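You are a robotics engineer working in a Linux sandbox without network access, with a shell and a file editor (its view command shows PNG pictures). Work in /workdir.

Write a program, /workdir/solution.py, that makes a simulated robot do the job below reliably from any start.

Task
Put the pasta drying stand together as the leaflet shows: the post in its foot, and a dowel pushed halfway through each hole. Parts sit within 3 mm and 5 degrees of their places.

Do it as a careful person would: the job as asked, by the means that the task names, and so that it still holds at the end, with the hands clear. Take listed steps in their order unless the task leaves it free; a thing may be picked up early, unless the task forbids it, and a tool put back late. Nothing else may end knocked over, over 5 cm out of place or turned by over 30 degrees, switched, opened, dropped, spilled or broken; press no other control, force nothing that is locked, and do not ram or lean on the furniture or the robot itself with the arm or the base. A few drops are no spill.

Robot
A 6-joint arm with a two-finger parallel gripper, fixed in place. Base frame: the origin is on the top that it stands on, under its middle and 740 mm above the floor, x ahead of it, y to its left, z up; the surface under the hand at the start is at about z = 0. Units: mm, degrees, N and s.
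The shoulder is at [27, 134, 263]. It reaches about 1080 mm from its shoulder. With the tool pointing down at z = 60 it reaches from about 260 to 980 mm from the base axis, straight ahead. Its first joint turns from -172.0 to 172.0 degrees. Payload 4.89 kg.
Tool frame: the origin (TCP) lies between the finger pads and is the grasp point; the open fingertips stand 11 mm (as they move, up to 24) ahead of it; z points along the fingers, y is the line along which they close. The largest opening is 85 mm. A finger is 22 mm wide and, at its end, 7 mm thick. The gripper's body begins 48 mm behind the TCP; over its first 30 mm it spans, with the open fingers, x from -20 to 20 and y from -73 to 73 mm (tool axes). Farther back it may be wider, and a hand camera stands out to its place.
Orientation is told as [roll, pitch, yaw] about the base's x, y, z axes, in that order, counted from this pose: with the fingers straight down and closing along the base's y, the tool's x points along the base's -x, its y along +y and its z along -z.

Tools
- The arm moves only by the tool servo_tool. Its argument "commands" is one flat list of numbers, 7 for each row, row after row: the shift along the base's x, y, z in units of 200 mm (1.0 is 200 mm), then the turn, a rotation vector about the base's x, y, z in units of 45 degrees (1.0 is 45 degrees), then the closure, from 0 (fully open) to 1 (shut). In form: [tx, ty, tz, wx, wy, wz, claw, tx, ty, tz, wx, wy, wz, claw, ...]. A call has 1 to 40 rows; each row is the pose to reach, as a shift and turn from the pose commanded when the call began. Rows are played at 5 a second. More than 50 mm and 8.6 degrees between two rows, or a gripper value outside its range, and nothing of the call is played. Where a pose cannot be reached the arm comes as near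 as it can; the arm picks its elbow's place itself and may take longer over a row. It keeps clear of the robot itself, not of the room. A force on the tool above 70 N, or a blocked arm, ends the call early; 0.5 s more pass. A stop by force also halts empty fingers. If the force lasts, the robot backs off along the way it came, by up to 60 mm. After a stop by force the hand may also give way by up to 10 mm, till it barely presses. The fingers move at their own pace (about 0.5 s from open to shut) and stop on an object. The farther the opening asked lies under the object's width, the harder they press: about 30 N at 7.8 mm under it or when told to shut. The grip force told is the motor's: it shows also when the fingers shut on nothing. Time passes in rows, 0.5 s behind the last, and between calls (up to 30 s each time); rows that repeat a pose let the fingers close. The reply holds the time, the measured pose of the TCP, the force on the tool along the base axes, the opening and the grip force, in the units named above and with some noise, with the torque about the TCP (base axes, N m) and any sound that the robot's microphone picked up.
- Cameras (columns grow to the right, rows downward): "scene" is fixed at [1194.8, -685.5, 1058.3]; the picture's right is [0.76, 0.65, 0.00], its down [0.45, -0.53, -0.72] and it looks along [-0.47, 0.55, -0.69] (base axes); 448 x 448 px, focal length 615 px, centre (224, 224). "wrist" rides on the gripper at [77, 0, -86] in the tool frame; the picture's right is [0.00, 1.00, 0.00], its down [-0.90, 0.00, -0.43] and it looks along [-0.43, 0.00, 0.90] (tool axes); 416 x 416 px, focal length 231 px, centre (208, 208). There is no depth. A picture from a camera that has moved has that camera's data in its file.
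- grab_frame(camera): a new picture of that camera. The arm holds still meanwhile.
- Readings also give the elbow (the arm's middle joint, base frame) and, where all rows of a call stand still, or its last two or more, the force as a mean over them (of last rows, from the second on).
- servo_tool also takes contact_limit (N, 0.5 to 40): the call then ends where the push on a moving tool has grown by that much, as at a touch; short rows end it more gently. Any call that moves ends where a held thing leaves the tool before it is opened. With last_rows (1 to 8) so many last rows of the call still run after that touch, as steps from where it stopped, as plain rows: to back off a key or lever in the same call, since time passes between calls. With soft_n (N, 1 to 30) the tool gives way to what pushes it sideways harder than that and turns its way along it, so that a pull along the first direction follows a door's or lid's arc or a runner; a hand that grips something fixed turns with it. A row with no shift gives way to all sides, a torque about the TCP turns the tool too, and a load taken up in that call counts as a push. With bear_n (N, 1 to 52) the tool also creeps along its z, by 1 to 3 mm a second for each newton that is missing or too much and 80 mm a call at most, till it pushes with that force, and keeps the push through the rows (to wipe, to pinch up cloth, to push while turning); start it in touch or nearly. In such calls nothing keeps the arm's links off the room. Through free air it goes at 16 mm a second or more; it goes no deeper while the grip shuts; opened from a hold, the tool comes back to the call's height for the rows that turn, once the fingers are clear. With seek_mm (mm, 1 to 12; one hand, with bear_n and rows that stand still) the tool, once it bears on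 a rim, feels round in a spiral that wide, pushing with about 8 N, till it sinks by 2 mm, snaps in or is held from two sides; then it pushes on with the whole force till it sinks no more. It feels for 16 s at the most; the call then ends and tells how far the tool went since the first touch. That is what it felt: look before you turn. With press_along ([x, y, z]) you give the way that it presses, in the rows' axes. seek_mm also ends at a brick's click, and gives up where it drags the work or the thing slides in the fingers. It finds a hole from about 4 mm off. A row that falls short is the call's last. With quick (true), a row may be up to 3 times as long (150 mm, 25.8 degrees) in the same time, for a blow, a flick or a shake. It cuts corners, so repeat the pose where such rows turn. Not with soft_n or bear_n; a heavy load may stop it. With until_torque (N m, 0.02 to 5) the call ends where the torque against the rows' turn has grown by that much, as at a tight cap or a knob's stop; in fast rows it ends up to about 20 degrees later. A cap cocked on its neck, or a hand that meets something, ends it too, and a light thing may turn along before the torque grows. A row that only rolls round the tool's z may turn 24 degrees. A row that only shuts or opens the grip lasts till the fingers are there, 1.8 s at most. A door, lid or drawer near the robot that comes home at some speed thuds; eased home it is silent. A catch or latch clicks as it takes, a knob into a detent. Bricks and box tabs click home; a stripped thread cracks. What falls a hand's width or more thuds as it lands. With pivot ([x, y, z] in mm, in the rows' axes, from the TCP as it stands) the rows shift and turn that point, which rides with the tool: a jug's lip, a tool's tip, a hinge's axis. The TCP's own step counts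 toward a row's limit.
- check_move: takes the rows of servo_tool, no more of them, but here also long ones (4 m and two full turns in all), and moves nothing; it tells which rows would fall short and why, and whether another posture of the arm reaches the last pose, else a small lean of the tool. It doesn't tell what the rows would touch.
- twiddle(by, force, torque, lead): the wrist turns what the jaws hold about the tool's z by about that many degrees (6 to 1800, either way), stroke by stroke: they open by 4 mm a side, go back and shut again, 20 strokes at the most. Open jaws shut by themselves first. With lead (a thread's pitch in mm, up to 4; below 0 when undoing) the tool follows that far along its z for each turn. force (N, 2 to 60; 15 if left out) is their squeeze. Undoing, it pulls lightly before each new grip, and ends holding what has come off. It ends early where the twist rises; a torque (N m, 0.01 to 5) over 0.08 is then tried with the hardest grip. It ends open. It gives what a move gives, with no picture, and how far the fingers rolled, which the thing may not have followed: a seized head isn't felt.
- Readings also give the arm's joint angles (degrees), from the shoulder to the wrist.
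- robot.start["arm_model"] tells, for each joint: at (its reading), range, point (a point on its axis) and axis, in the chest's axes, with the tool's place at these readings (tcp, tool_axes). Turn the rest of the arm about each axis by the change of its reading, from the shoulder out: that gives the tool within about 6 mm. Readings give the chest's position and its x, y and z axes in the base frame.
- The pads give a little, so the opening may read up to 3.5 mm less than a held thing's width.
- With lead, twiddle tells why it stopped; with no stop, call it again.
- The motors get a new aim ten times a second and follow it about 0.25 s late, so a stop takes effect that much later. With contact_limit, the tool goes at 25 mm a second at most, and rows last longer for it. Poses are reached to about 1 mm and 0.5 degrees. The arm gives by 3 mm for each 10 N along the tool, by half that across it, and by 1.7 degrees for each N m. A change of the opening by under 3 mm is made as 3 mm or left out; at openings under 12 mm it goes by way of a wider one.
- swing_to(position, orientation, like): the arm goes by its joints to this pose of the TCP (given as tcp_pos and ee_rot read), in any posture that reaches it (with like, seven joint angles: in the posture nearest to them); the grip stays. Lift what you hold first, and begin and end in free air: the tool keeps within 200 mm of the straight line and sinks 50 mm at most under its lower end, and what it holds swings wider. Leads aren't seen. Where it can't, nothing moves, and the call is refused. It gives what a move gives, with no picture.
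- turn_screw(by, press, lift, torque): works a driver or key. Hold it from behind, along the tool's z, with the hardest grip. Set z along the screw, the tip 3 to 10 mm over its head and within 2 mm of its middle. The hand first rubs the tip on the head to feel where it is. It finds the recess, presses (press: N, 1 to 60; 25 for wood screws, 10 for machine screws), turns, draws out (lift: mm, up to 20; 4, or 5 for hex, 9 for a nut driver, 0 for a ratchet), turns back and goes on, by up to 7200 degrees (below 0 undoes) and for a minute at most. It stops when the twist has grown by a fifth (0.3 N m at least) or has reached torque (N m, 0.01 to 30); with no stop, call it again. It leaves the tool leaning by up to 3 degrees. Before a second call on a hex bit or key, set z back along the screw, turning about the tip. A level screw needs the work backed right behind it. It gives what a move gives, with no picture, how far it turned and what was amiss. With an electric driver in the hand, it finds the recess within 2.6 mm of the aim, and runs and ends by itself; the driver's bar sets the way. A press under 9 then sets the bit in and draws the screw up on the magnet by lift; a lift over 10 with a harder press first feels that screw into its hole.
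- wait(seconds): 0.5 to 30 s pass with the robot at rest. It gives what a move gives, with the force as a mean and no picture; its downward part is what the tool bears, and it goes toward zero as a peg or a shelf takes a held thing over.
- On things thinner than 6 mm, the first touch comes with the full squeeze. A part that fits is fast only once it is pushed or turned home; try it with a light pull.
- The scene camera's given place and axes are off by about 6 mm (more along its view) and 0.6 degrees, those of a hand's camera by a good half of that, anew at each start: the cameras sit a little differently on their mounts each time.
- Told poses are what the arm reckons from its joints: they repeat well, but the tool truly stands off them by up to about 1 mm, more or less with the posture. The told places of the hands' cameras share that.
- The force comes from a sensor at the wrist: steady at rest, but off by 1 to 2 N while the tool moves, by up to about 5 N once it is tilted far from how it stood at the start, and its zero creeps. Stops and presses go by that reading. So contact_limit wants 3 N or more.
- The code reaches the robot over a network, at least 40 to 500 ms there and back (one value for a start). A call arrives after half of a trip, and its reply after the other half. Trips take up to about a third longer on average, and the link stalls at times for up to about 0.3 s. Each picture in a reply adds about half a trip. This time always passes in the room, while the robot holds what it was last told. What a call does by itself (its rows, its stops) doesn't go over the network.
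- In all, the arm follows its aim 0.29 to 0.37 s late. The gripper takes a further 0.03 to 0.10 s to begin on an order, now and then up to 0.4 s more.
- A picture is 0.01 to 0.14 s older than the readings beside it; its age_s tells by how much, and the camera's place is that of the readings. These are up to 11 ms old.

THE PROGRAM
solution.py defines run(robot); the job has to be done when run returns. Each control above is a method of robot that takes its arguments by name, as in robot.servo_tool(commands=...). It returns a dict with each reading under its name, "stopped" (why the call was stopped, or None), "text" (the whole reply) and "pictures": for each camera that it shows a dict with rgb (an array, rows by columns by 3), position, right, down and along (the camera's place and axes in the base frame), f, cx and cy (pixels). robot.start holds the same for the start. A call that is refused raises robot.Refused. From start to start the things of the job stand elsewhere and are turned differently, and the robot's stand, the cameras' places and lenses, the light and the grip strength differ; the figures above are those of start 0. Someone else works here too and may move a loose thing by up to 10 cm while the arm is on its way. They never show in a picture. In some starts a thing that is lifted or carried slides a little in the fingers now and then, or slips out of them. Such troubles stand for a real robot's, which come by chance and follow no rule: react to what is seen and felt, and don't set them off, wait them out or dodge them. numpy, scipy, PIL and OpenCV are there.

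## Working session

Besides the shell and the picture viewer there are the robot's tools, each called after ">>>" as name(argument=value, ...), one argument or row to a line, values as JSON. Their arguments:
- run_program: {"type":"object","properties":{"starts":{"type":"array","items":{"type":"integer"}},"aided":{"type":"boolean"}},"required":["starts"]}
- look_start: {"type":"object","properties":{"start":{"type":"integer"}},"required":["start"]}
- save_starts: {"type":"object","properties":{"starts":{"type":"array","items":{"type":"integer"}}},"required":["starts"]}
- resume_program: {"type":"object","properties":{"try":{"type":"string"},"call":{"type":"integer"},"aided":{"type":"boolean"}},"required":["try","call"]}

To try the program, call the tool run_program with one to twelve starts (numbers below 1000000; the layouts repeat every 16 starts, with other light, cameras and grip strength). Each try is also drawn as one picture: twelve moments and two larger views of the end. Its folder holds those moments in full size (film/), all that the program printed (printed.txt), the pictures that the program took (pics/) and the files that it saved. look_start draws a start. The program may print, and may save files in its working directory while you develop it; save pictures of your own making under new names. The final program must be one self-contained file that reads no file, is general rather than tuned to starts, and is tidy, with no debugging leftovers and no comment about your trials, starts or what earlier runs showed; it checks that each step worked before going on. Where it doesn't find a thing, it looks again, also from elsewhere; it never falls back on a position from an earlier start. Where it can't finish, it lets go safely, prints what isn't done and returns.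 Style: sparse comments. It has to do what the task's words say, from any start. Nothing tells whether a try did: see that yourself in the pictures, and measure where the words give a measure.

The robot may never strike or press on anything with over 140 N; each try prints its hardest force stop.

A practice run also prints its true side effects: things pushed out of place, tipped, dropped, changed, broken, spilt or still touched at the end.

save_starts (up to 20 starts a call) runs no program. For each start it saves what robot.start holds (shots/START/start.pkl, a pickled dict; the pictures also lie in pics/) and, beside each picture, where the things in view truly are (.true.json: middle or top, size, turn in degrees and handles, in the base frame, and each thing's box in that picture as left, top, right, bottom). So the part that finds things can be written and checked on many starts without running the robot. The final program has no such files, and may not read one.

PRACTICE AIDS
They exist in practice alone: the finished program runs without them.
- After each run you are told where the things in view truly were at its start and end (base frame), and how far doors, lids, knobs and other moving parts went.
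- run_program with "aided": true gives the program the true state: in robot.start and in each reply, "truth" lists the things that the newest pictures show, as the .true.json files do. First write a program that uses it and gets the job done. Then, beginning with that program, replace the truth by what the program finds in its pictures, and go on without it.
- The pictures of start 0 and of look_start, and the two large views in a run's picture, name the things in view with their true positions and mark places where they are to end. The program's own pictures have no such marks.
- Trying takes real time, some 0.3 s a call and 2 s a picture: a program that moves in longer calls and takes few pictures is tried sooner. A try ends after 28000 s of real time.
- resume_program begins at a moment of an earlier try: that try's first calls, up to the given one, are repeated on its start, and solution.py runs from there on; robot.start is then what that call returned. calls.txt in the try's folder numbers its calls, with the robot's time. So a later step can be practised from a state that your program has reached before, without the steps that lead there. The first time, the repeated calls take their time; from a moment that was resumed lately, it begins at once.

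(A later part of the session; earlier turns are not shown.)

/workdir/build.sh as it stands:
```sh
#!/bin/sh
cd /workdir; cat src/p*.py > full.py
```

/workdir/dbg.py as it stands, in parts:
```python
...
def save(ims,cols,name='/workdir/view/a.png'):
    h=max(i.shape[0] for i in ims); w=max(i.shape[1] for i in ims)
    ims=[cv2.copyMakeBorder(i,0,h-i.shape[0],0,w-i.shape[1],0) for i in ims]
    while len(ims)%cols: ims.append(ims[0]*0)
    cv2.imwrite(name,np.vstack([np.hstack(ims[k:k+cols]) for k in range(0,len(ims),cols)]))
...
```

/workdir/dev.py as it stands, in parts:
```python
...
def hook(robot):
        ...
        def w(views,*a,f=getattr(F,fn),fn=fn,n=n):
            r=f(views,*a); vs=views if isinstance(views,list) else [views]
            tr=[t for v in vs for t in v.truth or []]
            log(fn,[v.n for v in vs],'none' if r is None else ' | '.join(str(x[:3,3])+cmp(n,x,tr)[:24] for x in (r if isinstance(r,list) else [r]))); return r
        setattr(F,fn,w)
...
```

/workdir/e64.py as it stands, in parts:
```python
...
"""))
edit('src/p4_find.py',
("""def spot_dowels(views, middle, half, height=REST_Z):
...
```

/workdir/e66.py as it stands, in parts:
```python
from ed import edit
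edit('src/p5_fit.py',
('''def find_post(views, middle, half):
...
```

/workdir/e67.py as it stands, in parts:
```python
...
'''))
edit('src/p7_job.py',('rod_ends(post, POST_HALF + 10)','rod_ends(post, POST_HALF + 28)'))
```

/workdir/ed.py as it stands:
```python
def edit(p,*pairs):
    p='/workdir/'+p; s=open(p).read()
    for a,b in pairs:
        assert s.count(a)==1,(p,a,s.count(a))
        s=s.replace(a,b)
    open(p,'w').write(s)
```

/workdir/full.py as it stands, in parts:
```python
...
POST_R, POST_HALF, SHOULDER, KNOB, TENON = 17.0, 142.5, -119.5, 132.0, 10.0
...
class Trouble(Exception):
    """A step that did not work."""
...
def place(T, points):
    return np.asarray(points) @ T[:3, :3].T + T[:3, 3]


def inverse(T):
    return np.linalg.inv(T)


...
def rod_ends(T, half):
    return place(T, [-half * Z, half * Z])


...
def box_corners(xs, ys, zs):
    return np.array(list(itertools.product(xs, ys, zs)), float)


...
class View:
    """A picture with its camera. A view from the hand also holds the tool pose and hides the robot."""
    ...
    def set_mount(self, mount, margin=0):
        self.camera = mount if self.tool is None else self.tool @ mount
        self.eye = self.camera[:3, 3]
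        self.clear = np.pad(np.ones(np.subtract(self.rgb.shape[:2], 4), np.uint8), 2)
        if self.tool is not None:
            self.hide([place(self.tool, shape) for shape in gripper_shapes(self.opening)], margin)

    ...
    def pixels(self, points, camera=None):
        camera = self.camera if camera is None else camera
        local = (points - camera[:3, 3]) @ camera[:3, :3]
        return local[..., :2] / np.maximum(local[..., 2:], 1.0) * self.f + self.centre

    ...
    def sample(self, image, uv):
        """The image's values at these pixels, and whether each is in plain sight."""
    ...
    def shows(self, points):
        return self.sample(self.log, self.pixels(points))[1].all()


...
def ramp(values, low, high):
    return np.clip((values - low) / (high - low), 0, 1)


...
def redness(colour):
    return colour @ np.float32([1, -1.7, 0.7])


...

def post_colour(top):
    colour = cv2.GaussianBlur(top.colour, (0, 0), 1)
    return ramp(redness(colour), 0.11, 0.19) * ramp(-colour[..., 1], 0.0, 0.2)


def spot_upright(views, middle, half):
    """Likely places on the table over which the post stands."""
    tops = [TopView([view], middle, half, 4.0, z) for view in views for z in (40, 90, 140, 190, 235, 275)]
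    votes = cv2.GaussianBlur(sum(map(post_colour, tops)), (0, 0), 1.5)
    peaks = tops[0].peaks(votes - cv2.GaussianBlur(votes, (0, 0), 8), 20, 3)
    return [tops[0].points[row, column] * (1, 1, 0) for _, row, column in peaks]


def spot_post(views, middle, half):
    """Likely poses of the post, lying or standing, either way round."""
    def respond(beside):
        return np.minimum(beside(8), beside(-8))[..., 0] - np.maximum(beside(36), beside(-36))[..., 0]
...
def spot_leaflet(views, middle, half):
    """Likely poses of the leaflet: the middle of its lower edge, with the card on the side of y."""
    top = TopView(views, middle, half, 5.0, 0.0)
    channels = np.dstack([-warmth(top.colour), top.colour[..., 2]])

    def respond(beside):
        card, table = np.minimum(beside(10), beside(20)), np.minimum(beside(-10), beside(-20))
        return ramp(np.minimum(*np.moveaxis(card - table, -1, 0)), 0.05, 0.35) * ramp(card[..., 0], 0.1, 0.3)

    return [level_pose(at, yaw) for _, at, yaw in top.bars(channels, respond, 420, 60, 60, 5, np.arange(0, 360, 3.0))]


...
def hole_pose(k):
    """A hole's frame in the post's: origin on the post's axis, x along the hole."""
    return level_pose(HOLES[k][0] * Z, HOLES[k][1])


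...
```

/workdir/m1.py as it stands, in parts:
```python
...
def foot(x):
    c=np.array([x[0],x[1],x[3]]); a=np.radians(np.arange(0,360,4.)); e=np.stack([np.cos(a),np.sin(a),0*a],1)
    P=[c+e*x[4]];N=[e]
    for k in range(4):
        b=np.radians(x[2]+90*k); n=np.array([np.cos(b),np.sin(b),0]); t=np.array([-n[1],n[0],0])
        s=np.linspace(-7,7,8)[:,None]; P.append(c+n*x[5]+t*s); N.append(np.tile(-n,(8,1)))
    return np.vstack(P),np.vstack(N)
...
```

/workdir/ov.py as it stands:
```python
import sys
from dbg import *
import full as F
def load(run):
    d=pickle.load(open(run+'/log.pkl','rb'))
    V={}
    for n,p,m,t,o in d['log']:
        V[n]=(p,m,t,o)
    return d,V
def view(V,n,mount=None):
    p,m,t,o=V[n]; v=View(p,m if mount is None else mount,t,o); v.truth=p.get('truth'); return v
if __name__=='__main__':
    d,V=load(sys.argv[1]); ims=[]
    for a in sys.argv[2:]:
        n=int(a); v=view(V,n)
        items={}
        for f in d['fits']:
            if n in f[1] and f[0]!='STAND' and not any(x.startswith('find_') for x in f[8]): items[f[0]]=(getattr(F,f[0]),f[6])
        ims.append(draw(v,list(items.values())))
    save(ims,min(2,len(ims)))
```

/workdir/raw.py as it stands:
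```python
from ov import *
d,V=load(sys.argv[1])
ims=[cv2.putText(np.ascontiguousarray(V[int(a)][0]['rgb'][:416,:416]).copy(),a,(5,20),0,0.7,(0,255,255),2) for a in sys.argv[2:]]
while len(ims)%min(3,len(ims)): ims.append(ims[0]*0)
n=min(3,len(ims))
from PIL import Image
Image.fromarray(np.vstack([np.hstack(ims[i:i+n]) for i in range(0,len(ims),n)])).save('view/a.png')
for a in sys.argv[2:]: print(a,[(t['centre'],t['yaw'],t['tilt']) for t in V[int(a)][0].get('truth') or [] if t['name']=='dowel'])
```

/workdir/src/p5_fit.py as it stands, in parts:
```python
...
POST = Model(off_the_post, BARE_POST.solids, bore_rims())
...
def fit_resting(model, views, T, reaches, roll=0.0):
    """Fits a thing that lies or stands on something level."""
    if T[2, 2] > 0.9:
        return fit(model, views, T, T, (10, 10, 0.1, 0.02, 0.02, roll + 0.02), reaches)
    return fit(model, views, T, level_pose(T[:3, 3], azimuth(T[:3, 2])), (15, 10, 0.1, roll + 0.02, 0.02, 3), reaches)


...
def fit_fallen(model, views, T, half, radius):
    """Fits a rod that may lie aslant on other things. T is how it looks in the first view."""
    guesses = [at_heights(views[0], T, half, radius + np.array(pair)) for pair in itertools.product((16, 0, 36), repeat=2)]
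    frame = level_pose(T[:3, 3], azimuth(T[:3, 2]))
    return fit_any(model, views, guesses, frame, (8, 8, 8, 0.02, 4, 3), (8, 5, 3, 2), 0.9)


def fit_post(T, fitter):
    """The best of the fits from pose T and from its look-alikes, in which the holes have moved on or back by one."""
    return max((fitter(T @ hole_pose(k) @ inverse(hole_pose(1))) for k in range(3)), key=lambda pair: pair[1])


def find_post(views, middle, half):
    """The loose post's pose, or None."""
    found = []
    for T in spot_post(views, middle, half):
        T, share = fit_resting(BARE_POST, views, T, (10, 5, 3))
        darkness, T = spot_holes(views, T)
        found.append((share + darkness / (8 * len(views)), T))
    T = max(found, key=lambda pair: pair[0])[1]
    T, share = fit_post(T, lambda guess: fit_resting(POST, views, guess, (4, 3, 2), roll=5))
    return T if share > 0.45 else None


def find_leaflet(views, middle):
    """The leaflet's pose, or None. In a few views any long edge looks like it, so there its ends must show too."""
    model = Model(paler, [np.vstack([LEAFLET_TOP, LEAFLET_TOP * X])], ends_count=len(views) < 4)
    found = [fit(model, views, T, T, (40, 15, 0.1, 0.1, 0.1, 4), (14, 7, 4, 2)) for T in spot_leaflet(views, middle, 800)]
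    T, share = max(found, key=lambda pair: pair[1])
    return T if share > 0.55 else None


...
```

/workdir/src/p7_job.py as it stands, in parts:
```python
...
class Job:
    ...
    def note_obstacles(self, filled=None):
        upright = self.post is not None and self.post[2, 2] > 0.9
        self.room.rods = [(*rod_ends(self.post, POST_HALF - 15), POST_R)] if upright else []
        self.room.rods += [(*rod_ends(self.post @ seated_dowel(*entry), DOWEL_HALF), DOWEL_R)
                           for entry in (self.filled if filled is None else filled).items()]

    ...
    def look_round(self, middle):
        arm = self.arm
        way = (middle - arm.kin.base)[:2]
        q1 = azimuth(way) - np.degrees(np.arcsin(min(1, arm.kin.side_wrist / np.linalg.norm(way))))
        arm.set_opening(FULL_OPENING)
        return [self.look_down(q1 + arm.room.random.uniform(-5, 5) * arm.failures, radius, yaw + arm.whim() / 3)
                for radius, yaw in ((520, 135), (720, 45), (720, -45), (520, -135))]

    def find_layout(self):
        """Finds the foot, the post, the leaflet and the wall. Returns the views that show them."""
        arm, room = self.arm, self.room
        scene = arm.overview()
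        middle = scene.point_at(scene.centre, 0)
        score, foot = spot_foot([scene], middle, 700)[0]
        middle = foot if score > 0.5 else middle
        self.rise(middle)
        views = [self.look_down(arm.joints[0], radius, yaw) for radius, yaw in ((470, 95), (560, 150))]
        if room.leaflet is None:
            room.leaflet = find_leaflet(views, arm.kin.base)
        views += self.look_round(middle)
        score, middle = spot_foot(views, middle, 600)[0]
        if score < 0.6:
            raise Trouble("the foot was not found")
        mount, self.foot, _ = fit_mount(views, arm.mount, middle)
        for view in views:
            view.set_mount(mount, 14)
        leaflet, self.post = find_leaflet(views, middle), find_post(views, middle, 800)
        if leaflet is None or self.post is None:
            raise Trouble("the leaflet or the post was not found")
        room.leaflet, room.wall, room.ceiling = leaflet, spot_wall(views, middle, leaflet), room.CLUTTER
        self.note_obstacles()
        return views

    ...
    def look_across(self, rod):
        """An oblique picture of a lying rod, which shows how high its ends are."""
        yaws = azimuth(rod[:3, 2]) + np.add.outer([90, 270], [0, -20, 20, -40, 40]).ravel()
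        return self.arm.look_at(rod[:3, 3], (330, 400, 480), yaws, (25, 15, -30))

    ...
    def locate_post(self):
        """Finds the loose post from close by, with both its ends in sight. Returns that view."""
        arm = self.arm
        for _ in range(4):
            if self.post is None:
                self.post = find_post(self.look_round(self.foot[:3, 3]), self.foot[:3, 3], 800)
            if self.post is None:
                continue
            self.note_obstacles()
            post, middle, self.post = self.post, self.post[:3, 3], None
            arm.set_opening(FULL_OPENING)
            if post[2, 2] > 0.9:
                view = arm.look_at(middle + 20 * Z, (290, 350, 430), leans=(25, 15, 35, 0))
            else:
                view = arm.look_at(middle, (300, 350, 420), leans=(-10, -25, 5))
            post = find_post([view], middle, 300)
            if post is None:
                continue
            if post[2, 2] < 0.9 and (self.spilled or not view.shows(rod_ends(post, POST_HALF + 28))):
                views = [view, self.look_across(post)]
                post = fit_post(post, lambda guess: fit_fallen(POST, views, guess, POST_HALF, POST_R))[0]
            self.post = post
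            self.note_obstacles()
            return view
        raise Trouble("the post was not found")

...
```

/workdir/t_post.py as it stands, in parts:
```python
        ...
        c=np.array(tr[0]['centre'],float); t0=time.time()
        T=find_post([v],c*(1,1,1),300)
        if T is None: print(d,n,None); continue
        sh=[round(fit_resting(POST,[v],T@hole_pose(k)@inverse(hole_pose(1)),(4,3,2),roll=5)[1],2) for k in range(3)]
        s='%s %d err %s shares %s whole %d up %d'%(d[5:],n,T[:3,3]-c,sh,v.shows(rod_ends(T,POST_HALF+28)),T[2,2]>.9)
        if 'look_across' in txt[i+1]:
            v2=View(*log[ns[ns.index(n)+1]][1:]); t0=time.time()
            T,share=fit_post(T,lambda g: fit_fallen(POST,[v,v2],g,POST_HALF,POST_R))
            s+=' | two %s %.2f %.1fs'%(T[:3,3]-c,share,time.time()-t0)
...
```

```bash
cd /workdir && cat > e68.py <<'EOF'
from ed import edit
edit('src/p4_find.py',
('''def post_colour(top):
    colour = cv2.GaussianBlur(top.colour, (0, 0), 1)
    return ramp(redness(colour), 0.11, 0.19) * ramp(-colour[..., 1], 0.0, 0.2)
''','''def post_colour(top):
    colour = cv2.GaussianBlur(top.colour, (0, 0), 1)
    return ramp(redness(colour), 0.11, 0.19) * ramp(-colour[..., 1], 0.0, 0.2)


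def post_ends(views, T):
    """How plainly the post's colour stops at the ends of pose T: about 1 for each end in sight, as a mean over the views."""
    spots = np.array([[box_corners((-3, 0, 3), (-3, 0, 3), end * (POST_HALF + beyond + np.array([-3, 0, 3])))
                       for beyond in (-11, 13)] for end in (1, -1)])
    total = 0.0
    for view in views:
        log, seen = view.sample(view.log, view.pixels(place(T, spots)))
        inside, outside = ramp(redness(log.mean(2) - view.table), 0.08, 0.19).T
        total += seen.all((1, 2)) @ (inside - outside)
    return total / len(views)
'''))
EOF
PYTHONPATH=. python e68.py; ./build.sh; cat > t_post2.py <<'EOF'
import sys,glob,pickle,re,time
from full import *
np.set_printoptions(precision=2,suppress=True)
rows=[]
for d in sorted(glob.glob('runs/%s_start*'%sys.argv[1])):
    try: L=pickle.load(open(d+'/log.pkl','rb'))
    except Exception: continue
    log={e[0]:e for e in L['log']}
    for f in L['fits']:
        if f[0]!='POST' or 'take_post' not in f[8][:2] or len(f[1])!=2: continue
        T=f[6]; n=f[1][0]
        tr=[t for t in log[n][1].get('truth') or [] if t['name']=='drilled post']
        if not tr or T[2,2]>.9: continue
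        err=(T[:3,3]-tr[0]['centre'])@T[:3,2]; k0=1-int(round(err/24))
        out=[]
        for n in f[1]:
            v=View(*log[n][1:])
            out.append(np.array([post_ends([v],T@hole_pose(k0)@inverse(hole_pose(1))@hole_pose(k)@inverse(hole_pose(1))) for k in range(3)]))
        print(d[5:],f[1],'%.0f'%err,*out)
EOF
python t_post2.py '0[23][0-9]' | tail -75; grep -n "find_post\|!!" runs/031_start129/out.txt | head -12 | cut -c1-150
```

```text
020_start48 [29, 33] 1 [-0.07  1.    0.  ] [0.   0.71 0.  ]
020_start48 [91, 94] 1 [-0.21  1.    0.  ] [0. 1. 0.]
020_start48 [153, 156] 1 [0. 2. 0.] [0.   0.56 0.  ]
020_start48 [172, 175] 1 [0. 2. 0.] [0.   0.51 0.  ]
020_start48 [231, 234] 1 [-0.34  1.    0.  ] [0. 1. 0.]
020_start48 [291, 294] 1 [0. 1. 0.] [0. 1. 0.]
020_start48 [309, 312] 2 [0.   0.99 0.  ] [0.   0.81 0.  ]
021_start48 [29, 33] 1 [0. 1. 0.] [0.   0.67 0.  ]
023_start58 [43, 46] 0 [0. 2. 0.] [0. 1. 0.]
025_start71 [34, 37] 1 [0. 2. 0.] [0. 0. 1.]
025_start71 [78, 81] 1 [0.   1.99 0.  ] [0. 1. 0.]
025_start73 [34, 37] 2 [0.   1.92 0.02] [0. 1. 0.]
025_start73 [50, 53] 1 [0. 2. 0.] [0. 0. 0.]
025_start78 [56, 60] 1 [0. 1. 0.] [0. 1. 0.]
025_start78 [73, 76] 2 [0. 2. 0.] [0. 1. 0.]
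025_start78 [89, 93] 1 [0. 2. 0.] [0.   0.85 0.  ]
025_start82 [34, 37] 2 [0.01 1.96 0.  ] [0.18 0.81 0.  ]
027_start80 [34, 38] 1 [0. 1. 0.] [0. 1. 0.]
027_start87 [34, 37] -1 [0. 2. 0.] [0.   0.   0.98]
027_start87 [49, 52] -0 [0. 2. 0.] [0. 1. 0.]
027_start90 [63, 66] -1 [0. 2. 0.] [0. 1. 0.]
027_start98 [33, 36] 1 [0.12 1.86 0.  ] [0.3  0.67 0.  ]
028_start80 [34, 38] 1 [0. 1. 0.] [0. 1. 0.]
028_start87 [34, 37] -1 [0. 2. 0.] [0.   0.1  0.89]
028_start87 [49, 52] -0 [0. 2. 0.] [0. 1. 0.]
028_start87 [61, 64] 1 [0. 1. 0.] [0. 1. 0.]
028_start87 [78, 81] 0 [0. 1. 0.] [0. 1. 0.]
028_start90 [62, 65] -1 [0. 2. 0.] [0. 1. 0.]
028_start98 [33, 36] 1 [0.21 1.8  0.  ] [0.4  0.61 0.  ]
029_start103 [34, 37] -1 [0. 2. 0.] [0.   0.   0.63]
029_start103 [49, 52] 0 [0. 2. 0.] [0. 1. 0.]
029_start106 [62, 65] -0 [0. 2. 0.] [0. 1. 0.]
029_start110 [52, 56] 0 [0. 1. 0.] [0. 1. 0.]
029_start110 [63, 67] -1 [0. 1. 0.] [ 0.19  0.48 -0.03]
029_start114 [33, 36] 1 [0.   1.99 0.  ] [0.17 0.82 0.  ]
030_start119 [34, 37] -1 [0. 2. 0.] [0.   0.02 0.96]
030_start119 [49, 52] 0 [0. 2. 0.] [0. 1. 0.]
030_start120 [42, 45] -1 [0. 1. 0.] [0.91 0.12 0.  ]
030_start122 [50, 53] -1 [0. 2. 0.] [0. 1. 0.]
030_start130 [34, 37] 1 [0.27 1.74 0.  ] [0.44 0.57 0.  ]
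031_start120 [39, 43] 1 [0. 1. 0.] [0.   1.   0.01]
031_start120 [50, 54] 1 [0. 1. 0.] [0. 1. 0.]
031_start131 [66, 70] -0 [0. 1. 0.] [0. 1. 0.]
031_start132 [34, 37] 1 [0. 1. 0.] [0. 1. 0.]
032_start133 [34, 37] 1 [ 0.    1.95 -0.06] [-0.03  0.97 -0.03]
032_start133 [46, 49] 0 [0. 1. 0.] [0. 1. 0.]
032_start134 [34, 37] 1 [ 0.   1.  -0.4] [0. 1. 0.]
032_start137 [33, 36] -0 [0. 1. 0.] [0. 1. 0.]
032_start137 [49, 52] 1 [0. 2. 0.] [0. 1. 0.]
033_start135 [34, 37] -1 [0. 2. 0.] [0.   0.12 0.4 ]
033_start135 [49, 53] 1 [0. 2. 0.] [0.64 0.32 0.  ]
033_start139 [31, 34] 1 [-0.21  2.    0.  ] [0. 1. 0.]
033_start140 [34, 37] 0 [0. 1. 0.] [0. 1. 0.]
033_start141 [34, 38] -0 [ 0.    2.   -0.03] [0. 1. 0.]
033_start142 [50, 54] 0 [0. 1. 0.] [0. 1. 0.]
033_start143 [34, 37] 1 [0. 2. 0.] [0.79 0.26 0.  ]
033_start144 [50, 54] -0 [0. 1. 0.] [0. 1. 0.]
033_start146 [33, 36] 1 [0.42 1.58 0.  ] [0.45 0.53 0.  ]
034_start147 [34, 38] 0 [ 0.    0.99 -0.04] [0. 1. 0.]
034_start148 [34, 37] 0 [0. 1. 0.] [0. 2. 0.]
034_start148 [47, 52] -0 [0. 2. 0.] [0. 1. 0.]
034_start149 [34, 37] -0 [0. 1. 0.] [0. 1. 0.]
034_start149 [47, 54] -23 [0. 1. 0.] [0. 1. 0.]
034_start149 [74, 79] -0 [0.05 0.95 0.  ] [0. 1. 0.]
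034_start149 [101, 106] 21 [0. 1. 0.] [0. 1. 0.]
034_start149 [261, 266] 24 [0. 1. 0.] [0. 1. 0.]
034_start149 [291, 296] -1 [0. 2. 0.] [0. 1. 0.]
034_start150 [34, 37] 2 [ 0.    1.   -0.61] [0. 1. 0.]
034_start150 [47, 52] 26 [0.28 1.51 0.  ] [0.   1.32 0.  ]
034_start150 [158, 163] 2 [0. 1. 0.] [0. 0. 0.]
7:    find_post [4, 6, 9, 11, 13, 15] [ 530.4 -225.9  125.5]ERR [  5.4  11.1 -17.5] 
14:      find_post [34] [ 530.4 -232.7  125.5]ERR [  5.4   4.3 -17.5] 
18:    !! the post is not where it was
19:  !! the post is not where it was
25:      find_post [42] [ 523.  -230.9  125.5]ERR [ -2.    6.1 -17.5] 
29:    !! the post is not where it was
30:  !! the post is not where it was
36:      find_post [50] none
38:      find_post [53, 55, 57, 59] [ 526.8 -234.   125.5]ERR [  1.8   3.  -17.5] 
39:      find_post [62] [ 506.5 -226.2  125.6]ERR [-18.5  10.8 -17.4] 
43:    !! the post is not where it was
44:  !! the post is not where it was
```

```bash
cd /workdir && cat > e69.py <<'EOF'
from ed import edit
edit('src/p5_fit.py',
('''def fit_post(T, fitter):
    """The best of the fits from pose T and from its look-alikes, in which the holes have moved on or back by one."""
    return max((fitter(T @ hole_pose(k) @ inverse(hole_pose(1))) for k in range(3)), key=lambda pair: pair[1])


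def find_post(views, middle, half):
''','''def fit_post(views, T, aslant=False):
    """Fits the loose post. One that lies looks much the same when moved on or back by a hole, so its ends decide."""
    guesses = [T] if T[2, 2] > 0.9 else [T @ hole_pose(k) @ inverse(hole_pose(1)) for k in range(3)]
    fits = [fit_fallen(POST, views, guess, POST_HALF, POST_R) if aslant else fit_resting(POST, views, guess, (4, 3, 2), roll=5)
            for guess in guesses]
    return max(fits, key=lambda pair: pair[1] + post_ends(views, pair[0]) / 2)


def find_post(views, middle, half, least=0.45):
'''),
('''    T = max(found, key=lambda pair: pair[0])[1]
    T, share = fit_post(T, lambda guess: fit_resting(POST, views, guess, (4, 3, 2), roll=5))
    return T if share > 0.45 else None
''','''    T, share = fit_post(views, max(found, key=lambda pair: pair[0])[1])
    return T if share > least else None
'''))
edit('src/p7_job.py',
('''        """Finds the loose post from close by, with both its ends in sight. Returns that view."""
        arm = self.arm
        for _ in range(4):
            if self.post is None:
                self.post = find_post(self.look_round(self.foot[:3, 3]), self.foot[:3, 3], 800)
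''','''        """Finds the loose post from close by. Returns that view."""
        arm, least = self.arm, 0.25 if self.spilled else 0.45
        for _ in range(4):
            if self.post is None:
                self.post = find_post(self.look_round(self.foot[:3, 3]), self.foot[:3, 3], 800, least)
'''),
('''(300, 350, 420), leans=(-10, -25, 5))
            post = find_post([view], middle, 300)
            if post is None:
                continue
            if post[2, 2] < 0.9 and (self.spilled or not view.shows(rod_ends(post, POST_HALF + 28))):
                views = [view, self.look_across(post)]
                post = fit_post(post, lambda guess: fit_fallen(POST, views, guess, POST_HALF, POST_R))[0]
            self.post = post
            self.note_obstacles()
            return view
''','''(290, 350, 420), leans=(-10, -25, 5))
            post, share = find_post([view], middle, 300, least), 1.0
            if post is not None and post[2, 2] < 0.9 and (self.spilled or post_ends([view], post) < 0.5):
                post, share = fit_post([view, self.look_across(post)], post, aslant=True)
            if post is not None and share > 0.45:
                self.post = post
                self.note_obstacles()
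                return view
'''))
EOF
PYTHONPATH=. python e69.py; ./build.sh; python - <<'EOF'
s=open('/workdir/t_post.py').read()
s=s.replace("c*(1,1,1),300)","c*(1,1,1),300,0.25)").replace("fit_post(T,lambda g: fit_fallen(POST,[v,v2],g,POST_HALF,POST_R))","fit_post([v,v2],T,True)").replace("whole %d up","ends %.2f up").replace("v.shows(rod_ends(T,POST_HALF+28))","post_ends([v],T)")
open('/workdir/t_post.py','w').write(s)
EOF
python t_post.py 034; python t_post.py '03[0-3]' | awk '{print $1,$2,$4,$5,$6,$7,$(NF-2),$NF}' | paste - - 
```

```text
034_start147 34 err [-0.8 -0.5  0. ] shares [0.63, 0.74, 0.69] ends 0.97 up 0
runs/034_start147 48 None
034_start148 34 err [ 0.1 -0.4 -0. ] shares [0.79, 0.85, 0.67] ends 1.00 up 0
034_start148 47 err [-1.1  0.1 -0. ] shares [0.52, 0.7, 0.51] ends 2.00 up 0 | two [-0.8 -0.4  0.8] 0.69 1.7s
034_start149 34 err [-0.2  0.2  0. ] shares [0.59, 0.75, 0.62] ends 1.00 up 0
034_start149 47 err [-1.1  1.  -0. ] shares [0.54, 0.76, 0.62] ends 1.00 up 0 | two [-1.1  0.6 -0.8] 0.80 1.5s
034_start149 74 err [ -7.   -0.4 -13. ] shares [0.52, 0.41, 0.33] ends 0.98 up 0 | two [-0.2  1.6 -0.5] 0.55 1.5s
034_start149 88 err [  2.  -11.1 -14. ] shares [0.34, 0.32, 0.43] ends 1.00 up 0
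034_start149 101 err [  2.5 -24.4 -14. ] shares [0.52, 0.46, 0.47] ends 0.47 up 0 | two [ 0.1  0.5 -0.1] 0.74 1.6s
034_start149 211 err [  2.5  -8.6 -15. ] shares [0.31, 0.46, 0.39] ends 1.00 up 0
034_start149 223 err [ -4.  -36.  110.5] shares [0.4, 0.2, 0.2] ends 0.00 up 1
034_start149 237 err [  2.  -10.4 -15. ] shares [0.38, 0.32, 0.37] ends 1.00 up 0
034_start149 249 err [ -0.5   2.8 -15. ] shares [0.28, 0.45, 0.42] ends 1.00 up 0
034_start149 261 err [  4.2 -20.1 -15. ] shares [0.43, 0.41, 0.36] ends 1.00 up 0 | two [ 0.3  0.9 -1.2] 0.77 1.7s
034_start149 277 err [-0.1  2.4 -0. ] shares [0.3, 0.66, 0.49] ends 2.00 up 0
034_start149 291 err [-0.4  1.4  0. ] shares [0.47, 0.81, 0.55] ends 2.00 up 0 | two [-0.4  1.3  0.4] 0.86 1.6s
034_start150 34 err [ 1.7 -1.3 -0. ] shares [0.81, 0.89, 0.72] ends 1.00 up 0
034_start150 47 err [ 1.5 -0.2  0. ] shares [0.36, 0.71, 0.66] ends 1.53 up 0 | two [1.4 0.2 0.4] 0.72 1.6s
034_start150 158 err [ 1.5 -0.7 -0. ] shares [0.73, 0.85, 0.7] ends 1.00 up 0 | two [ 1.5 -0.8 -0.4] 0.76 1.7s
030_start119 34 [-0.4 -0.5 0. ] 2.00 0	030_start119 49 [-0. -0. -0.] shares 2.00 0
030_start120 31 [-0.2 -0.1 0. ] 1.00 0	030_start120 42 [-0.3 -0.6 0. ] 1.00 0
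030_start122 50 [-0.3 -1.1 0.1] shares 2.00 0	030_start130 34 [ 0.6 -1. -0. 1.74 0
031_start120 31 [-0.8 -0.5 0. ] 1.00 0	031_start120 39 [-2.8 -0.4 0. ] 1.00 0
031_start120 50 [-0.7 0.4 0. ] 1.00 0	031_start129 34 [ 2.3 1.4 -0.5] 1.03 1
031_start129 42 [-3. 9.8 -0.5] shares 0.99 1	031_start129 50 [ 0.4 0.4 -0.5] 0.92 1
031_start129 62 [-0.2 0.7 -0.5] shares 1.00 1	031_start129 71 [ 1.8 1.4 -0.5] 0.91 1
031_start129 79 [ 1. 0.6 -0.5] 1.00 1	031_start129 87 [ 0.6 0.5 -0.5] 1.00 1
031_start129 95 [-0.6 0.8 -0.5] shares 0.90 1	031_start131 66 [-0.5 -0.6 0. ] 1.00 0
031_start132 34 [ 1. 0.3 -0. 1.00 0	032_start133 34 [-0.3 0.8 -0. ] 1.94 0
032_start133 46 [-1. -0.3 0. ] 1.00 0	032_start134 34 [ 1. -0.2 -0. 1.00 0
032_start137 33 [-0.4 -0.8 0. ] 1.00 0	032_start137 49 [ 0.2 -1. 0. 2.00 0
032_start145 34 [ 1. 1. -0.5] 0.76 1	033_start135 34 [-0.5 0.3 0. ] 2.00 0
033_start135 49 [ 0.4 -0.4 0. 2.00 0	033_start139 31 [-0.2 -0.2 -0. ] 2.00 0
033_start140 34 [ 0.6 -0.1 0. 1.00 0	033_start141 34 [ 1.1 -0.6 0. 2.00 0
033_start142 50 [-0. 0.3 0.1] shares 1.00 0	033_start143 34 [-0.5 -0.9 -0. ] 2.00 0
033_start144 50 [-0.4 0.1 -0. ] 1.00 0	033_start146 33 [-0.3 -0.4 -0. ] 1.58 0
```

```bash
cd /workdir && cat > e70.py <<'EOF'
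from ed import edit
edit('src/p5_fit.py',
('''def find_post(views, middle, half, least=0.45):
    """The loose post's pose, or None."""
''','''def find_post(views, middle, half):
    """The likeliest pose of the loose post, and how well it fits."""
'''),
('''    T, share = fit_post(views, max(found, key=lambda pair: pair[0])[1])
    return T if share > least else None
''','''    return fit_post(views, max(found, key=lambda pair: pair[0])[1])
'''))
edit('src/p7_job.py',
('''        leaflet, self.post = find_leaflet(views, middle), find_post(views, middle, 800)
        if leaflet is None or self.post is None:
            raise Trouble("the leaflet or the post was not found")
''','''        leaflet, (self.post, share) = find_leaflet(views, middle), find_post(views, middle, 800)
        if leaflet is None or share < 0.45:
            raise Trouble("the %s was not found" % ("leaflet" if leaflet is None else "post"))
'''),
('''        arm, least = self.arm, 0.25 if self.spilled else 0.45
        for _ in range(4):
            if self.post is None:
                self.post = find_post(self.look_round(self.foot[:3, 3]), self.foot[:3, 3], 800, least)
            if self.post is None:
                continue
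''','''        arm = self.arm
        for _ in range(4):
            if self.post is None:
                self.post = find_post(self.look_round(self.foot[:3, 3]), self.foot[:3, 3], 800)[0]
'''),
('''            post, share = find_post([view], middle, 300, least), 1.0
            if post is not None and post[2, 2] < 0.9 and (self.spilled or post_ends([view], post) < 0.5):
                post, share = fit_post([view, self.look_across(post)], post, aslant=True)
            if post is not None and share > 0.45:
''','''            post, share = find_post([view], middle, 300)
            if share > 0.25 and post[2, 2] < 0.9 and (self.spilled or post_ends([view], post) < 0.5):
                post, share = fit_post([view, self.look_across(post)], post, aslant=True)
            if share > 0.45:
'''))
s=open('dev.py').read()
s=s.replace("r=f(views,*a); vs=","r0=r=f(views,*a); r=r[0] if fn=='find_post' else r; vs=").replace("isinstance(r,list) else [r]))); return r","isinstance(r,list) else [r])),'%.2f'%r0[1] if fn=='find_post' else ''); return r0")
open('dev.py','w').write(s)
EOF
PYTHONPATH=. python e70.py; ./build.sh; grep -n "find_post" *.py | grep -v "^e[0-9]\|^full\|^t_" | cut -c1-160; grep -n "find_leaflet\|find_post\|!!" runs/033_start144/out.txt | head -8 | cut -c1-170; cat src/p2_room.py
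```

```text
dev.py:55:    for fn,n in (('find_post','POST'),('find_leaflet','LEAFLET'),('find_dowels','DOWEL')):
dev.py:57:            r0=r=f(views,*a); r=r[0] if fn=='find_post' else r; vs=views if isinstance(views,list) else [views]
dev.py:59:            log(fn,[v.n for v in vs],'none' if r is None else ' | '.join(str(x[:3,3])+cmp(n,x,tr)[:24] for x in (r if isinstance(r,list) else [r])),'%
4:    find_leaflet [4, 6] none
6:    find_leaflet [4, 6, 9, 11, 13, 15] none
7:    find_post [4, 6, 9, 11, 13, 15] [648.1 -55.3  17. ]ERR [ 0.1 -1.3  0. ] yaw
8:    !! the leaflet or the post was not found
9:  !! the leaflet or the post was not found
14:    find_leaflet [20, 22] [235.3 237.2  -0. ]
16:    find_leaflet [20, 22, 25, 27, 29, 31] [235.6 239.8   0.1]
17:    find_post [20, 22, 25, 27, 29, 31] [648.6 -54.8  17. ]ERR [ 0.6 -0.8  0. ] yaw
def rod_distance(points, a, b):
    along = b - a
    share = np.clip(np.sum((points - a) * along, -1) / np.sum(along * along, -1), 0, 1)
    return np.linalg.norm(points - a - share[..., None] * along, axis=-1)


def box_distance(points, low, high):
    gap = np.maximum(np.subtract(low, points), points - high)
    return np.linalg.norm(np.maximum(gap, 0), axis=-1) + np.minimum(gap.max(-1), 0)


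def rod_ends(T, half):
    return place(T, [-half * Z, half * Z])


def rod_spheres(T, half, radius):
    """Spheres along a rod that lies on the z axis of T."""
    points = np.linspace(*rod_ends(T, half), 11)
    return np.column_stack([points, np.full(len(points), radius)])


class Room:
    """What the arm must keep clear of, and ways round it."""

    CLUTTER, TALL = 36.0, 290.0
    BODY = np.array([(0, 0, -60, 26), (0, 0, -100, 42), (0, 0, -135, 44), (0, 0, -170, 44), (0, 0, -205, 46),
                     (0, 0, -242, 55), (0, 0, -268, 46), (80, 0, -97, 25), (55, 0, -110, 16),
                     (-47, 10, -91, 21), (-47, -10, -91, 21)], float)
    # How far the first joint may turn towards the stand's mast, by the second joint's angle.
    TURN_LIMIT = ((-5, 2, 22, 30, 40, 45, 50, 54), (-105.5, -108, -107.5, -109.5, -114.5, -119.5, -129, -140))

    def __init__(self, kin):
        self.kin = kin
        self.leaflet = None
        self.wall = None
        self.rods = []
        self.ceiling = self.TALL
        self.random = np.random.default_rng(0)

    def fixed_distances(self, points, mast=True):
        """Distances to the robot's stand, the leaflet, the wall and what is stored along the wall."""
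        gaps = [box_distance(points, *PLATE), rod_distance(points, *MAST) - (34 if mast else 14)]
        if self.leaflet is not None:
            x, y, z = np.moveaxis(place(inverse(self.leaflet), points), -1, 0)
            sides = np.stack([np.abs(x) - 210, np.maximum(0.508 * z - 0.861 * y, y - 195), z - 265], -1)
            gaps.append(np.linalg.norm(np.maximum(sides, 0), axis=-1) + np.minimum(sides.max(-1), 0))
        if self.wall is not None:
            depth = place(inverse(self.wall), points)[..., 1]
            gaps += [-depth, np.maximum(-depth - 100, points[..., 2] - 180)]
        return np.array(gaps)

    def inside(self, points):
        """How far the points lie in from the table's front edge."""
        return place(inverse(self.wall), points)[..., 1] + TABLE_DEPTH

    def link_spheres(self, key):
        """Middles and radii of spheres that cover the arm's links, with the joint housings at their ends."""
        cap = key["wrist2"] + 20 * unit(key["wrist2"] - key["wrist3"])
        links = [(key["shoulder"], key["elbow"], 52, 52, 7), (key["wrist1"], key["wrist2"], 50, 50, 3),
                 (cap, key["wrist3"], 46, 46, 4)]
        links += [(key["fore"] + s * key["side"], key["wrist1"] + s * key["side"], 66, 49, 11) for s in (20, -20)]
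        return (np.concatenate([np.linspace(a, b, n, axis=1) for a, b, _, _, n in links], 1)[:, 1:],
                np.concatenate([np.linspace(*link[2:]) for link in links])[1:])

    def gaps(self, q, opening, held=None, working=False):
        """The gap to each obstacle, for each row of joint angles. At work the fingers and their load may touch the parts."""
        q = np.atleast_2d(q)
        valid = ~np.isnan(q).any(1)
        T, key = self.kin.forward(np.nan_to_num(q))
        half = opening / 2
        tips = np.array([(0, s * y, z, r) for s in (1, -1) for y, z, r in
                         ((half + 3, 10, 14), (half + 8, -12, 15), (half / 2 + 28, -38, 20), (46, -62, 22))])
        spheres = np.vstack([self.BODY, tips] + ([] if held is None else [held]))
        points = np.einsum("nij,sj->nsi", T[:, :3, :3], spheres[:, :3]) + T[:, None, :3, 3]
        gaps = list(self.fixed_distances(points) - spheres[:, 3])
        base = np.broadcast_to(self.kin.base, key["elbow"].shape)
        for a, b, radius in ((base - 170 * Z, base + 20 * Z, 72), (base, key["shoulder"], 72),
                             (key["shoulder"], key["elbow"], 55), (key["fore"], key["wrist1"], 30),
                             (key["wrist1"] - 20 * key["side"], key["wrist1"], 52)):
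            gaps.append(rod_distance(points, a[:, None], b[:, None]) - radius - spheres[:, 3] + 10)
        if working:
            spheres, points = self.BODY, points[:, :len(self.BODY)]
        links, widths = self.link_spheres(key)
        gaps += list(self.fixed_distances(links, mast=False) - widths)
        points = np.concatenate([points, links], 1)
        radii = np.concatenate([spheres[:, 3] - (15 if working else 0), widths])
        far = np.linalg.norm(points[..., :2] - self.kin.base[:2], axis=-1) > 230
        gaps.append(points[..., 2] - np.where(far, self.ceiling, self.CLUTTER) - radii)
        gaps += [rod_distance(points, a, b) - radius - radii for a, b, radius in self.rods]
        if self.leaflet is not None:
            tip = base + 160 * unit(key["shoulder"] - base)
            gaps.append(12 + 10 * (rod_distance(place(self.leaflet, LEAFLET_TOP), base[:, None], tip[:, None]) - 62))
        gaps.append(12 + 10 * (q[:, :1] - np.interp(q[:, 1:2], *self.TURN_LIMIT)))
        return np.where(valid[:, None], np.column_stack([gap.min(1) for gap in gaps]), -1000.0)

    def clearance(self, q, opening, held=None, working=False):
        return self.gaps(q, opening, held, working).min(1)

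    def work_cost(self, corners, opening, held=None):
        """Grows as straight moves through these tool poses come near things; infinite where they cannot be made."""
        q = self.kin.solve([corners[0]] + [T for a, b in zip(corners, corners[1:]) for T in line(a, b)])
        if not np.abs(np.diff(q, axis=0)).max() < 30:
            return np.inf
        gap = self.clearance(q, opening, held, working=True).min()
        return max(0, 30 - gap) if gap > 12 else np.inf

    def effort(self, a, b):
        return np.linalg.norm((b - a) * (12, 10, 7, 4, 4, 2.5), axis=-1)

    def lengths(self, ways, held):
        """The effort along each way. A load is best kept over the table, so stretches past its edge count for more."""
        starts, ends = np.array(ways)[:, :-1], np.array(ways)[:, 1:]
        legs = self.effort(starts, ends)
        if held is not None:
            T = self.kin.forward(np.linspace(starts, ends, 5).reshape(-1, 6))[0]
            outside = ramp(self.inside(T[:, :3, :3] @ held[:, :3].mean(0) + T[:, :3, 3]), 90, 10)
            legs *= 1 + 5 * outside.reshape(5, *legs.shape).mean(0)
        return legs.sum(1)

    def sweep(self, corners):
        legs = [np.linspace(a, b, int(self.effort(a, b) / 22) + 2)[1:] for a, b in zip(corners, corners[1:])]
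        return np.vstack([corners[0]] + legs)

    def route(self, start, goal, opening, held=None):
        """A short free way between two sets of joint angles, or None. It draws away from what is near its ends."""
        if np.isnan(goal).any():
            return None
        ends = list(zip((start, goal), self.gaps([start, goal], opening, held)))

        def free(corners, margin):
            q = self.sweep(corners)
            wanted = np.min([gaps - 3 + 0.12 * self.effort(q, end)[:, None] for end, gaps in ends], 0)
            return bool(np.all(self.gaps(q, opening, held) >= np.minimum(margin, wanted)))

        def near(q, margin):
            T = self.kin.forward(q)[0][0]
            shifts = [(0, 0, h) for h in (40, 90, 160, 240, 320)]
            shifts += list(self.random.uniform((-220, -220, 0), (220, 220, 340), (40, 3)))
            shifts += list(self.random.uniform((-110, -110, -20), (110, 110, 70), (30, 3)))
            options = self.kin.solve([shifted(T, shift) for shift in shifts])
            return [q] + list(options[self.clearance(options, opening, held) > min(margin, 25)])

        handy = self.lengths([[start, goal]], held)[0] <= 1.3 * self.effort(start, goal)
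        for margin in (45, 25, 14):
            if handy and free([start, goal], margin):
                return self.sweep([start, goal])
            outs = [q for q in near(start, margin) if free([start, q], margin)]
            ins = [q for q in near(goal, margin) if free([q, goal], margin)]
            ways = [[start, a, b, goal] for a in outs for b in ins]
            ways = [ways[i] for i in np.argsort(self.lengths(ways, held))]
            ways = ways[:100] + ways[100::max(1, len(ways) // 200)]
            for _ in range(200 if ways else 0):
                way = ways[self.random.integers(len(ways))]
                middle = (way[1] + way[2]) / 2 + self.random.normal(0, (15, 15, 20, 25, 15, 30))
                ways.append(way[:2] + [np.clip(middle, self.kin.low, self.kin.high)] + way[2:])
            for way in ways:
                if free(way, margin):
                    return self.sweep(way)
        return None
```

```bash
cd /workdir && python - <<'EOF'
import pickle,glob,numpy as np
np.set_printoptions(precision=1,suppress=True)
L=pickle.load(open('runs/033_start144/log.pkl','rb'))
for f in L['fits']:
    if f[0]=='LEAFLET': print(f[1],f[2][:3,3],f[6][:3,3],round(f[7],2))
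best=[]
for d in sorted(glob.glob('runs/0[23][0-9]_start*')):
    try: L=pickle.load(open(d+'/log.pkl','rb'))
    except Exception: continue
    g={}
    for f in L['fits']:
        if f[0]=='LEAFLET' and len(f[1])>4: g.setdefault(tuple(f[1]),[]).append(f[7])
    for k,v in g.items(): best.append((round(max(v),2),d[5:]))
print(sorted(best)[:14],len(best))
EOF
python raw.py runs/033_start144 4 6 9 11 13 15 >/dev/null; python -c "
from PIL import Image
i=Image.open('/workdir/view/a.png'); print(i.size); i.thumbnail((1300,1300)); i.save('/workdir/view/a.png')"
```

```text
[4, 6] [235. 240.   0.] [235.  245.1  -0. ] 0.2
[4, 6] [90.  0.  0.] [ 88.9 -18.4   0. ] 0.2
[4, 6] [385. 240.   0.] [401.7 222.8  -0. ] 0.2
[4, 6] [300. 240.   0.] [325.  240.2  -0. ] 0.2
[4, 6] [475. 210.   0.] [441.8 187.8  -0. ] 0.2
[4, 6, 9, 11, 13, 15] [595.4 574.2   0. ] [598.9 581.8   0. ] 0.42
[4, 6, 9, 11, 13, 15] [655.4 579.2   0. ] [646.5 581.9   0. ] 0.48
[4, 6, 9, 11, 13, 15] [375.4 569.2   0. ] [392.8 575.6   0. ] 0.49
[4, 6, 9, 11, 13, 15] [720.4 579.2   0. ] [731.9 583.    0. ] 0.45
[4, 6, 9, 11, 13, 15] [435.4 579.2   0. ] [475.1 578.7   0. ] 0.51
[20, 22] [225. 235.   0.] [235.3 237.2  -0. ] 0.94
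[20, 22] [165. 245.   0.] [165.9 241.6  -0. ] 0.47
[20, 22] [290. 235.   0.] [300.8 234.4   0. ] 0.49
[20, 22] [ 80. 260.   0.] [104.7 245.7   0. ] 0.53
[20, 22] [140. 570.   0.] [136.9 561.3  -0. ] 0.2
[20, 22, 25, 27, 29, 31] [225.4 234.2   0. ] [235.6 239.8   0.1] 0.9
[20, 22, 25, 27, 29, 31] [680.4 574.2   0. ] [647.9 586.    0. ] 0.48
[20, 22, 25, 27, 29, 31] [145.4 254.2   0. ] [120.5 245.9   0. ] 0.81
[20, 22, 25, 27, 29, 31] [740.4 579.2   0. ] [732.2 587.7   0. ] 0.45
[20, 22, 25, 27, 29, 31] [355.4 414.2   0. ] [361.8 432.4  -0. ] 0.27
[(0.2, '031_start131'), (0.5, '023_start58'), (0.5, '031_start131'), (0.51, '033_start144'), (0.7, '029_start110'), (0.72, '025_start71'), (0.73, '031_start129'), (0.73, '033_start143'), (0.74, '023_start65'), (0.74, '033_start140'), (0.75, '031_start120'), (0.75, '033_start135'), (0.76, '030_start120'), (0.76, '032_start133')] 59
(1248, 832)
```

View /workdir/view/a.png

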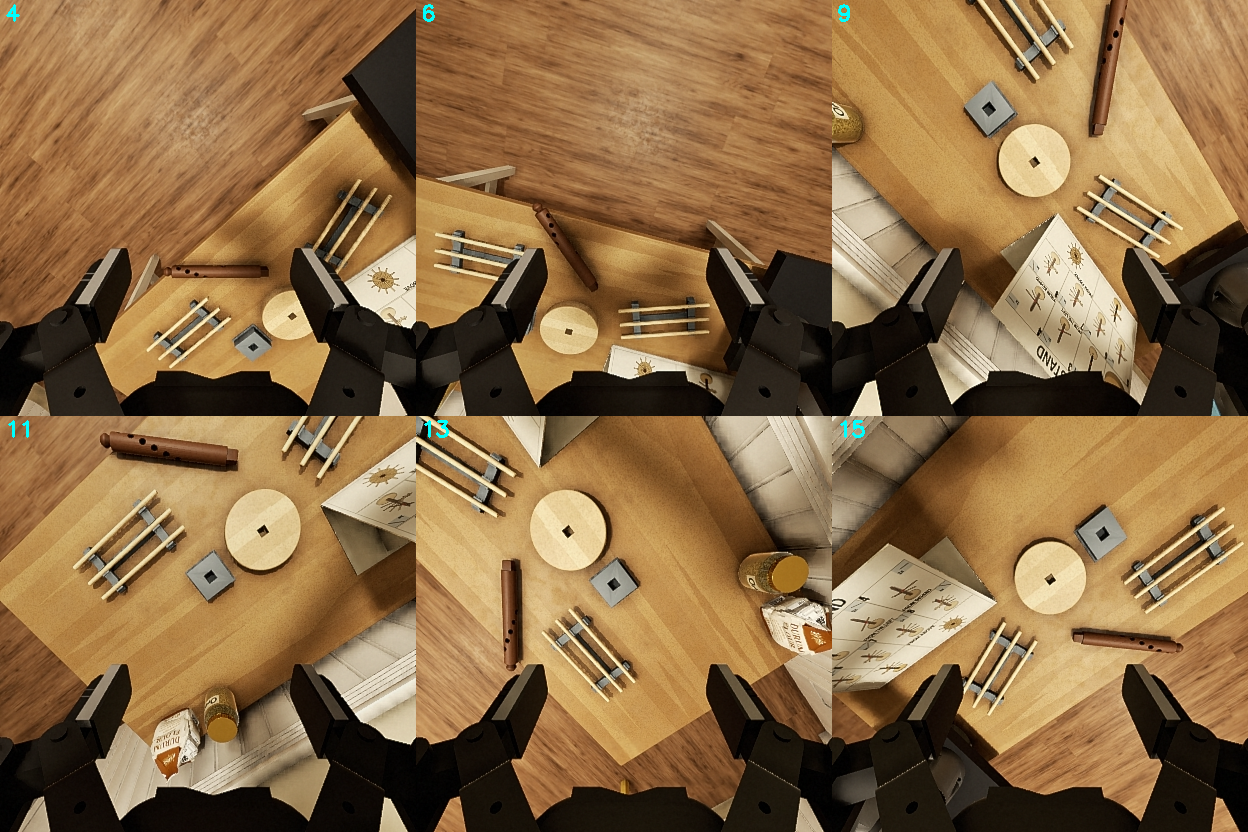

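```bash
cd /workdir && sed -i 's/top.bars(channels, respond, 420, 60, 60, 5, np.arange/top.bars(channels, respond, 420, 60, 60, 12, np.arange/' src/p4_find.py && ./build.sh && cat > t_leaf.py <<'EOF'
import sys,glob,pickle,re,time
from full import *
import full as F
np.set_printoptions(precision=0,suppress=True)
f0=F.fit; S=[]
def fit(*a):
    r=f0(*a); S.append(r); return r
F.fit=fit
for d in sorted(glob.glob('runs/%s_start*'%sys.argv[1])):
    try: L=pickle.load(open(d+'/log.pkl','rb'))
    except Exception: continue
    log={e[0]:e for e in L['log']}; seen=[]; s=d[5:]
    for f in L['fits']:
        if f[0]!='LEAFLET' or f[1] in seen: continue
        seen.append(f[1]); views=[View(*log[n][1:]) for n in f[1]]
        for v in views: v.set_mount(log[f[1][0]][2],14)
        tr=[t for n in f[1] for t in log[n][1].get('truth') or [] if t['name']=='leaflet']
        foot=[t['centre'] for e in L['log'] for t in e[1].get('truth') or [] if t['name']=='round foot'][0]
        S.clear(); t0=time.time(); T=find_leaflet(views,np.array(foot)*(1,1,0) if len(views)>2 else np.array([0,0,263.]))
        if not tr: s+=' |%d: notruth %s'%(len(views),T is None); continue
        errs=[(np.linalg.norm((place(R,(0,96,133))-tr[0]['centre'])[:2]),sh) for R,sh in S]
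        good=max([sh for e,sh in errs if e<25]+[0]); bad=max([sh for e,sh in errs if e>=25]+[0])
        s+=' |%d: %.2f/%.2f%s'%(len(views),good,bad,' BAD' if bad>max(good,0.55) else '')
    print(s,flush=True)
EOF
(python t_leaf.py '02[5-9]' > /tmp/a.txt & python t_leaf.py '03[0-4]' > /tmp/b.txt; wait); cat /tmp/a.txt /tmp/b.txt
```

```text
025_start71 |2: notruth True |6: 0.71/0.60
025_start73 |2: notruth True |6: notruth False
025_start78 |2: 0.61/0.43 |6: 0.83/0.68 |2: notruth True |2: 0.57/0.56 |6: 0.61/0.45
025_start82 |2: notruth True |6: notruth False
027_start80 |2: notruth True |6: notruth True
027_start87 |2: notruth True |6: notruth False
027_start90 |2: 0.78/0.56 |6: 0.67/0.46 |6: 0.85/0.59 |6: 0.81/0.60
027_start98 |2: notruth True |6: notruth False
028_start80 |2: notruth True |6: notruth True
028_start87 |2: notruth True |6: notruth False
028_start90 |2: 0.74/0.56 |6: 0.66/0.45 |6: notruth False |6: notruth False
028_start98 |2: notruth True |6: notruth False
029_start103 |2: notruth True |6: 0.51/0.54
029_start106 |2: 0.88/0.50 |6: 0.73/0.53 |6: 0.82/0.62 |6: notruth False
029_start110 |2: 0.49/0.35 |6: 0.45/0.44 |6: notruth False
029_start114 |2: notruth True |6: notruth False
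030_start119 |2: notruth True |6: 0.53/0.52
030_start120 |2: notruth True |6: notruth False
030_start122 |2: 0.76/0.64 |6: 0.88/0.66 |6: notruth False
030_start130 |2: notruth True |6: notruth False
031_start120 |2: notruth True |6: notruth False
031_start129 |2: notruth False |6: 0.65/0.40
031_start131 |2: notruth True |6: notruth False |2: notruth True |6: notruth True |2: notruth True |6: 0.55/0.46
031_start132 |2: notruth False |6: notruth False
032_start133 |2: notruth False |6: notruth False
032_start134 |2: notruth True |6: notruth False
032_start137 |2: notruth True |6: notruth False
032_start145 |2: 0.65/0.54 |6: 0.71/0.51
033_start135 |2: notruth True |6: notruth False
033_start139 |2: notruth True |6: notruth False
033_start140 |2: 0.85/0.68 |6: 0.66/0.49
033_start141 |2: notruth True |6: notruth False
033_start142 |2: 0.93/0.53 |6: 0.88/0.67 |6: notruth False
033_start143 |2: notruth True |6: notruth True
033_start144 |2: notruth True |6: notruth False |2: notruth False |6: notruth False
033_start146 |2: notruth True |6: notruth False
034_start147 |2: notruth True |6: notruth True
034_start148 |2: notruth True |6: notruth True
034_start149 |2: notruth False |6: notruth False
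034_start150 |2: notruth True |6: notruth True
```

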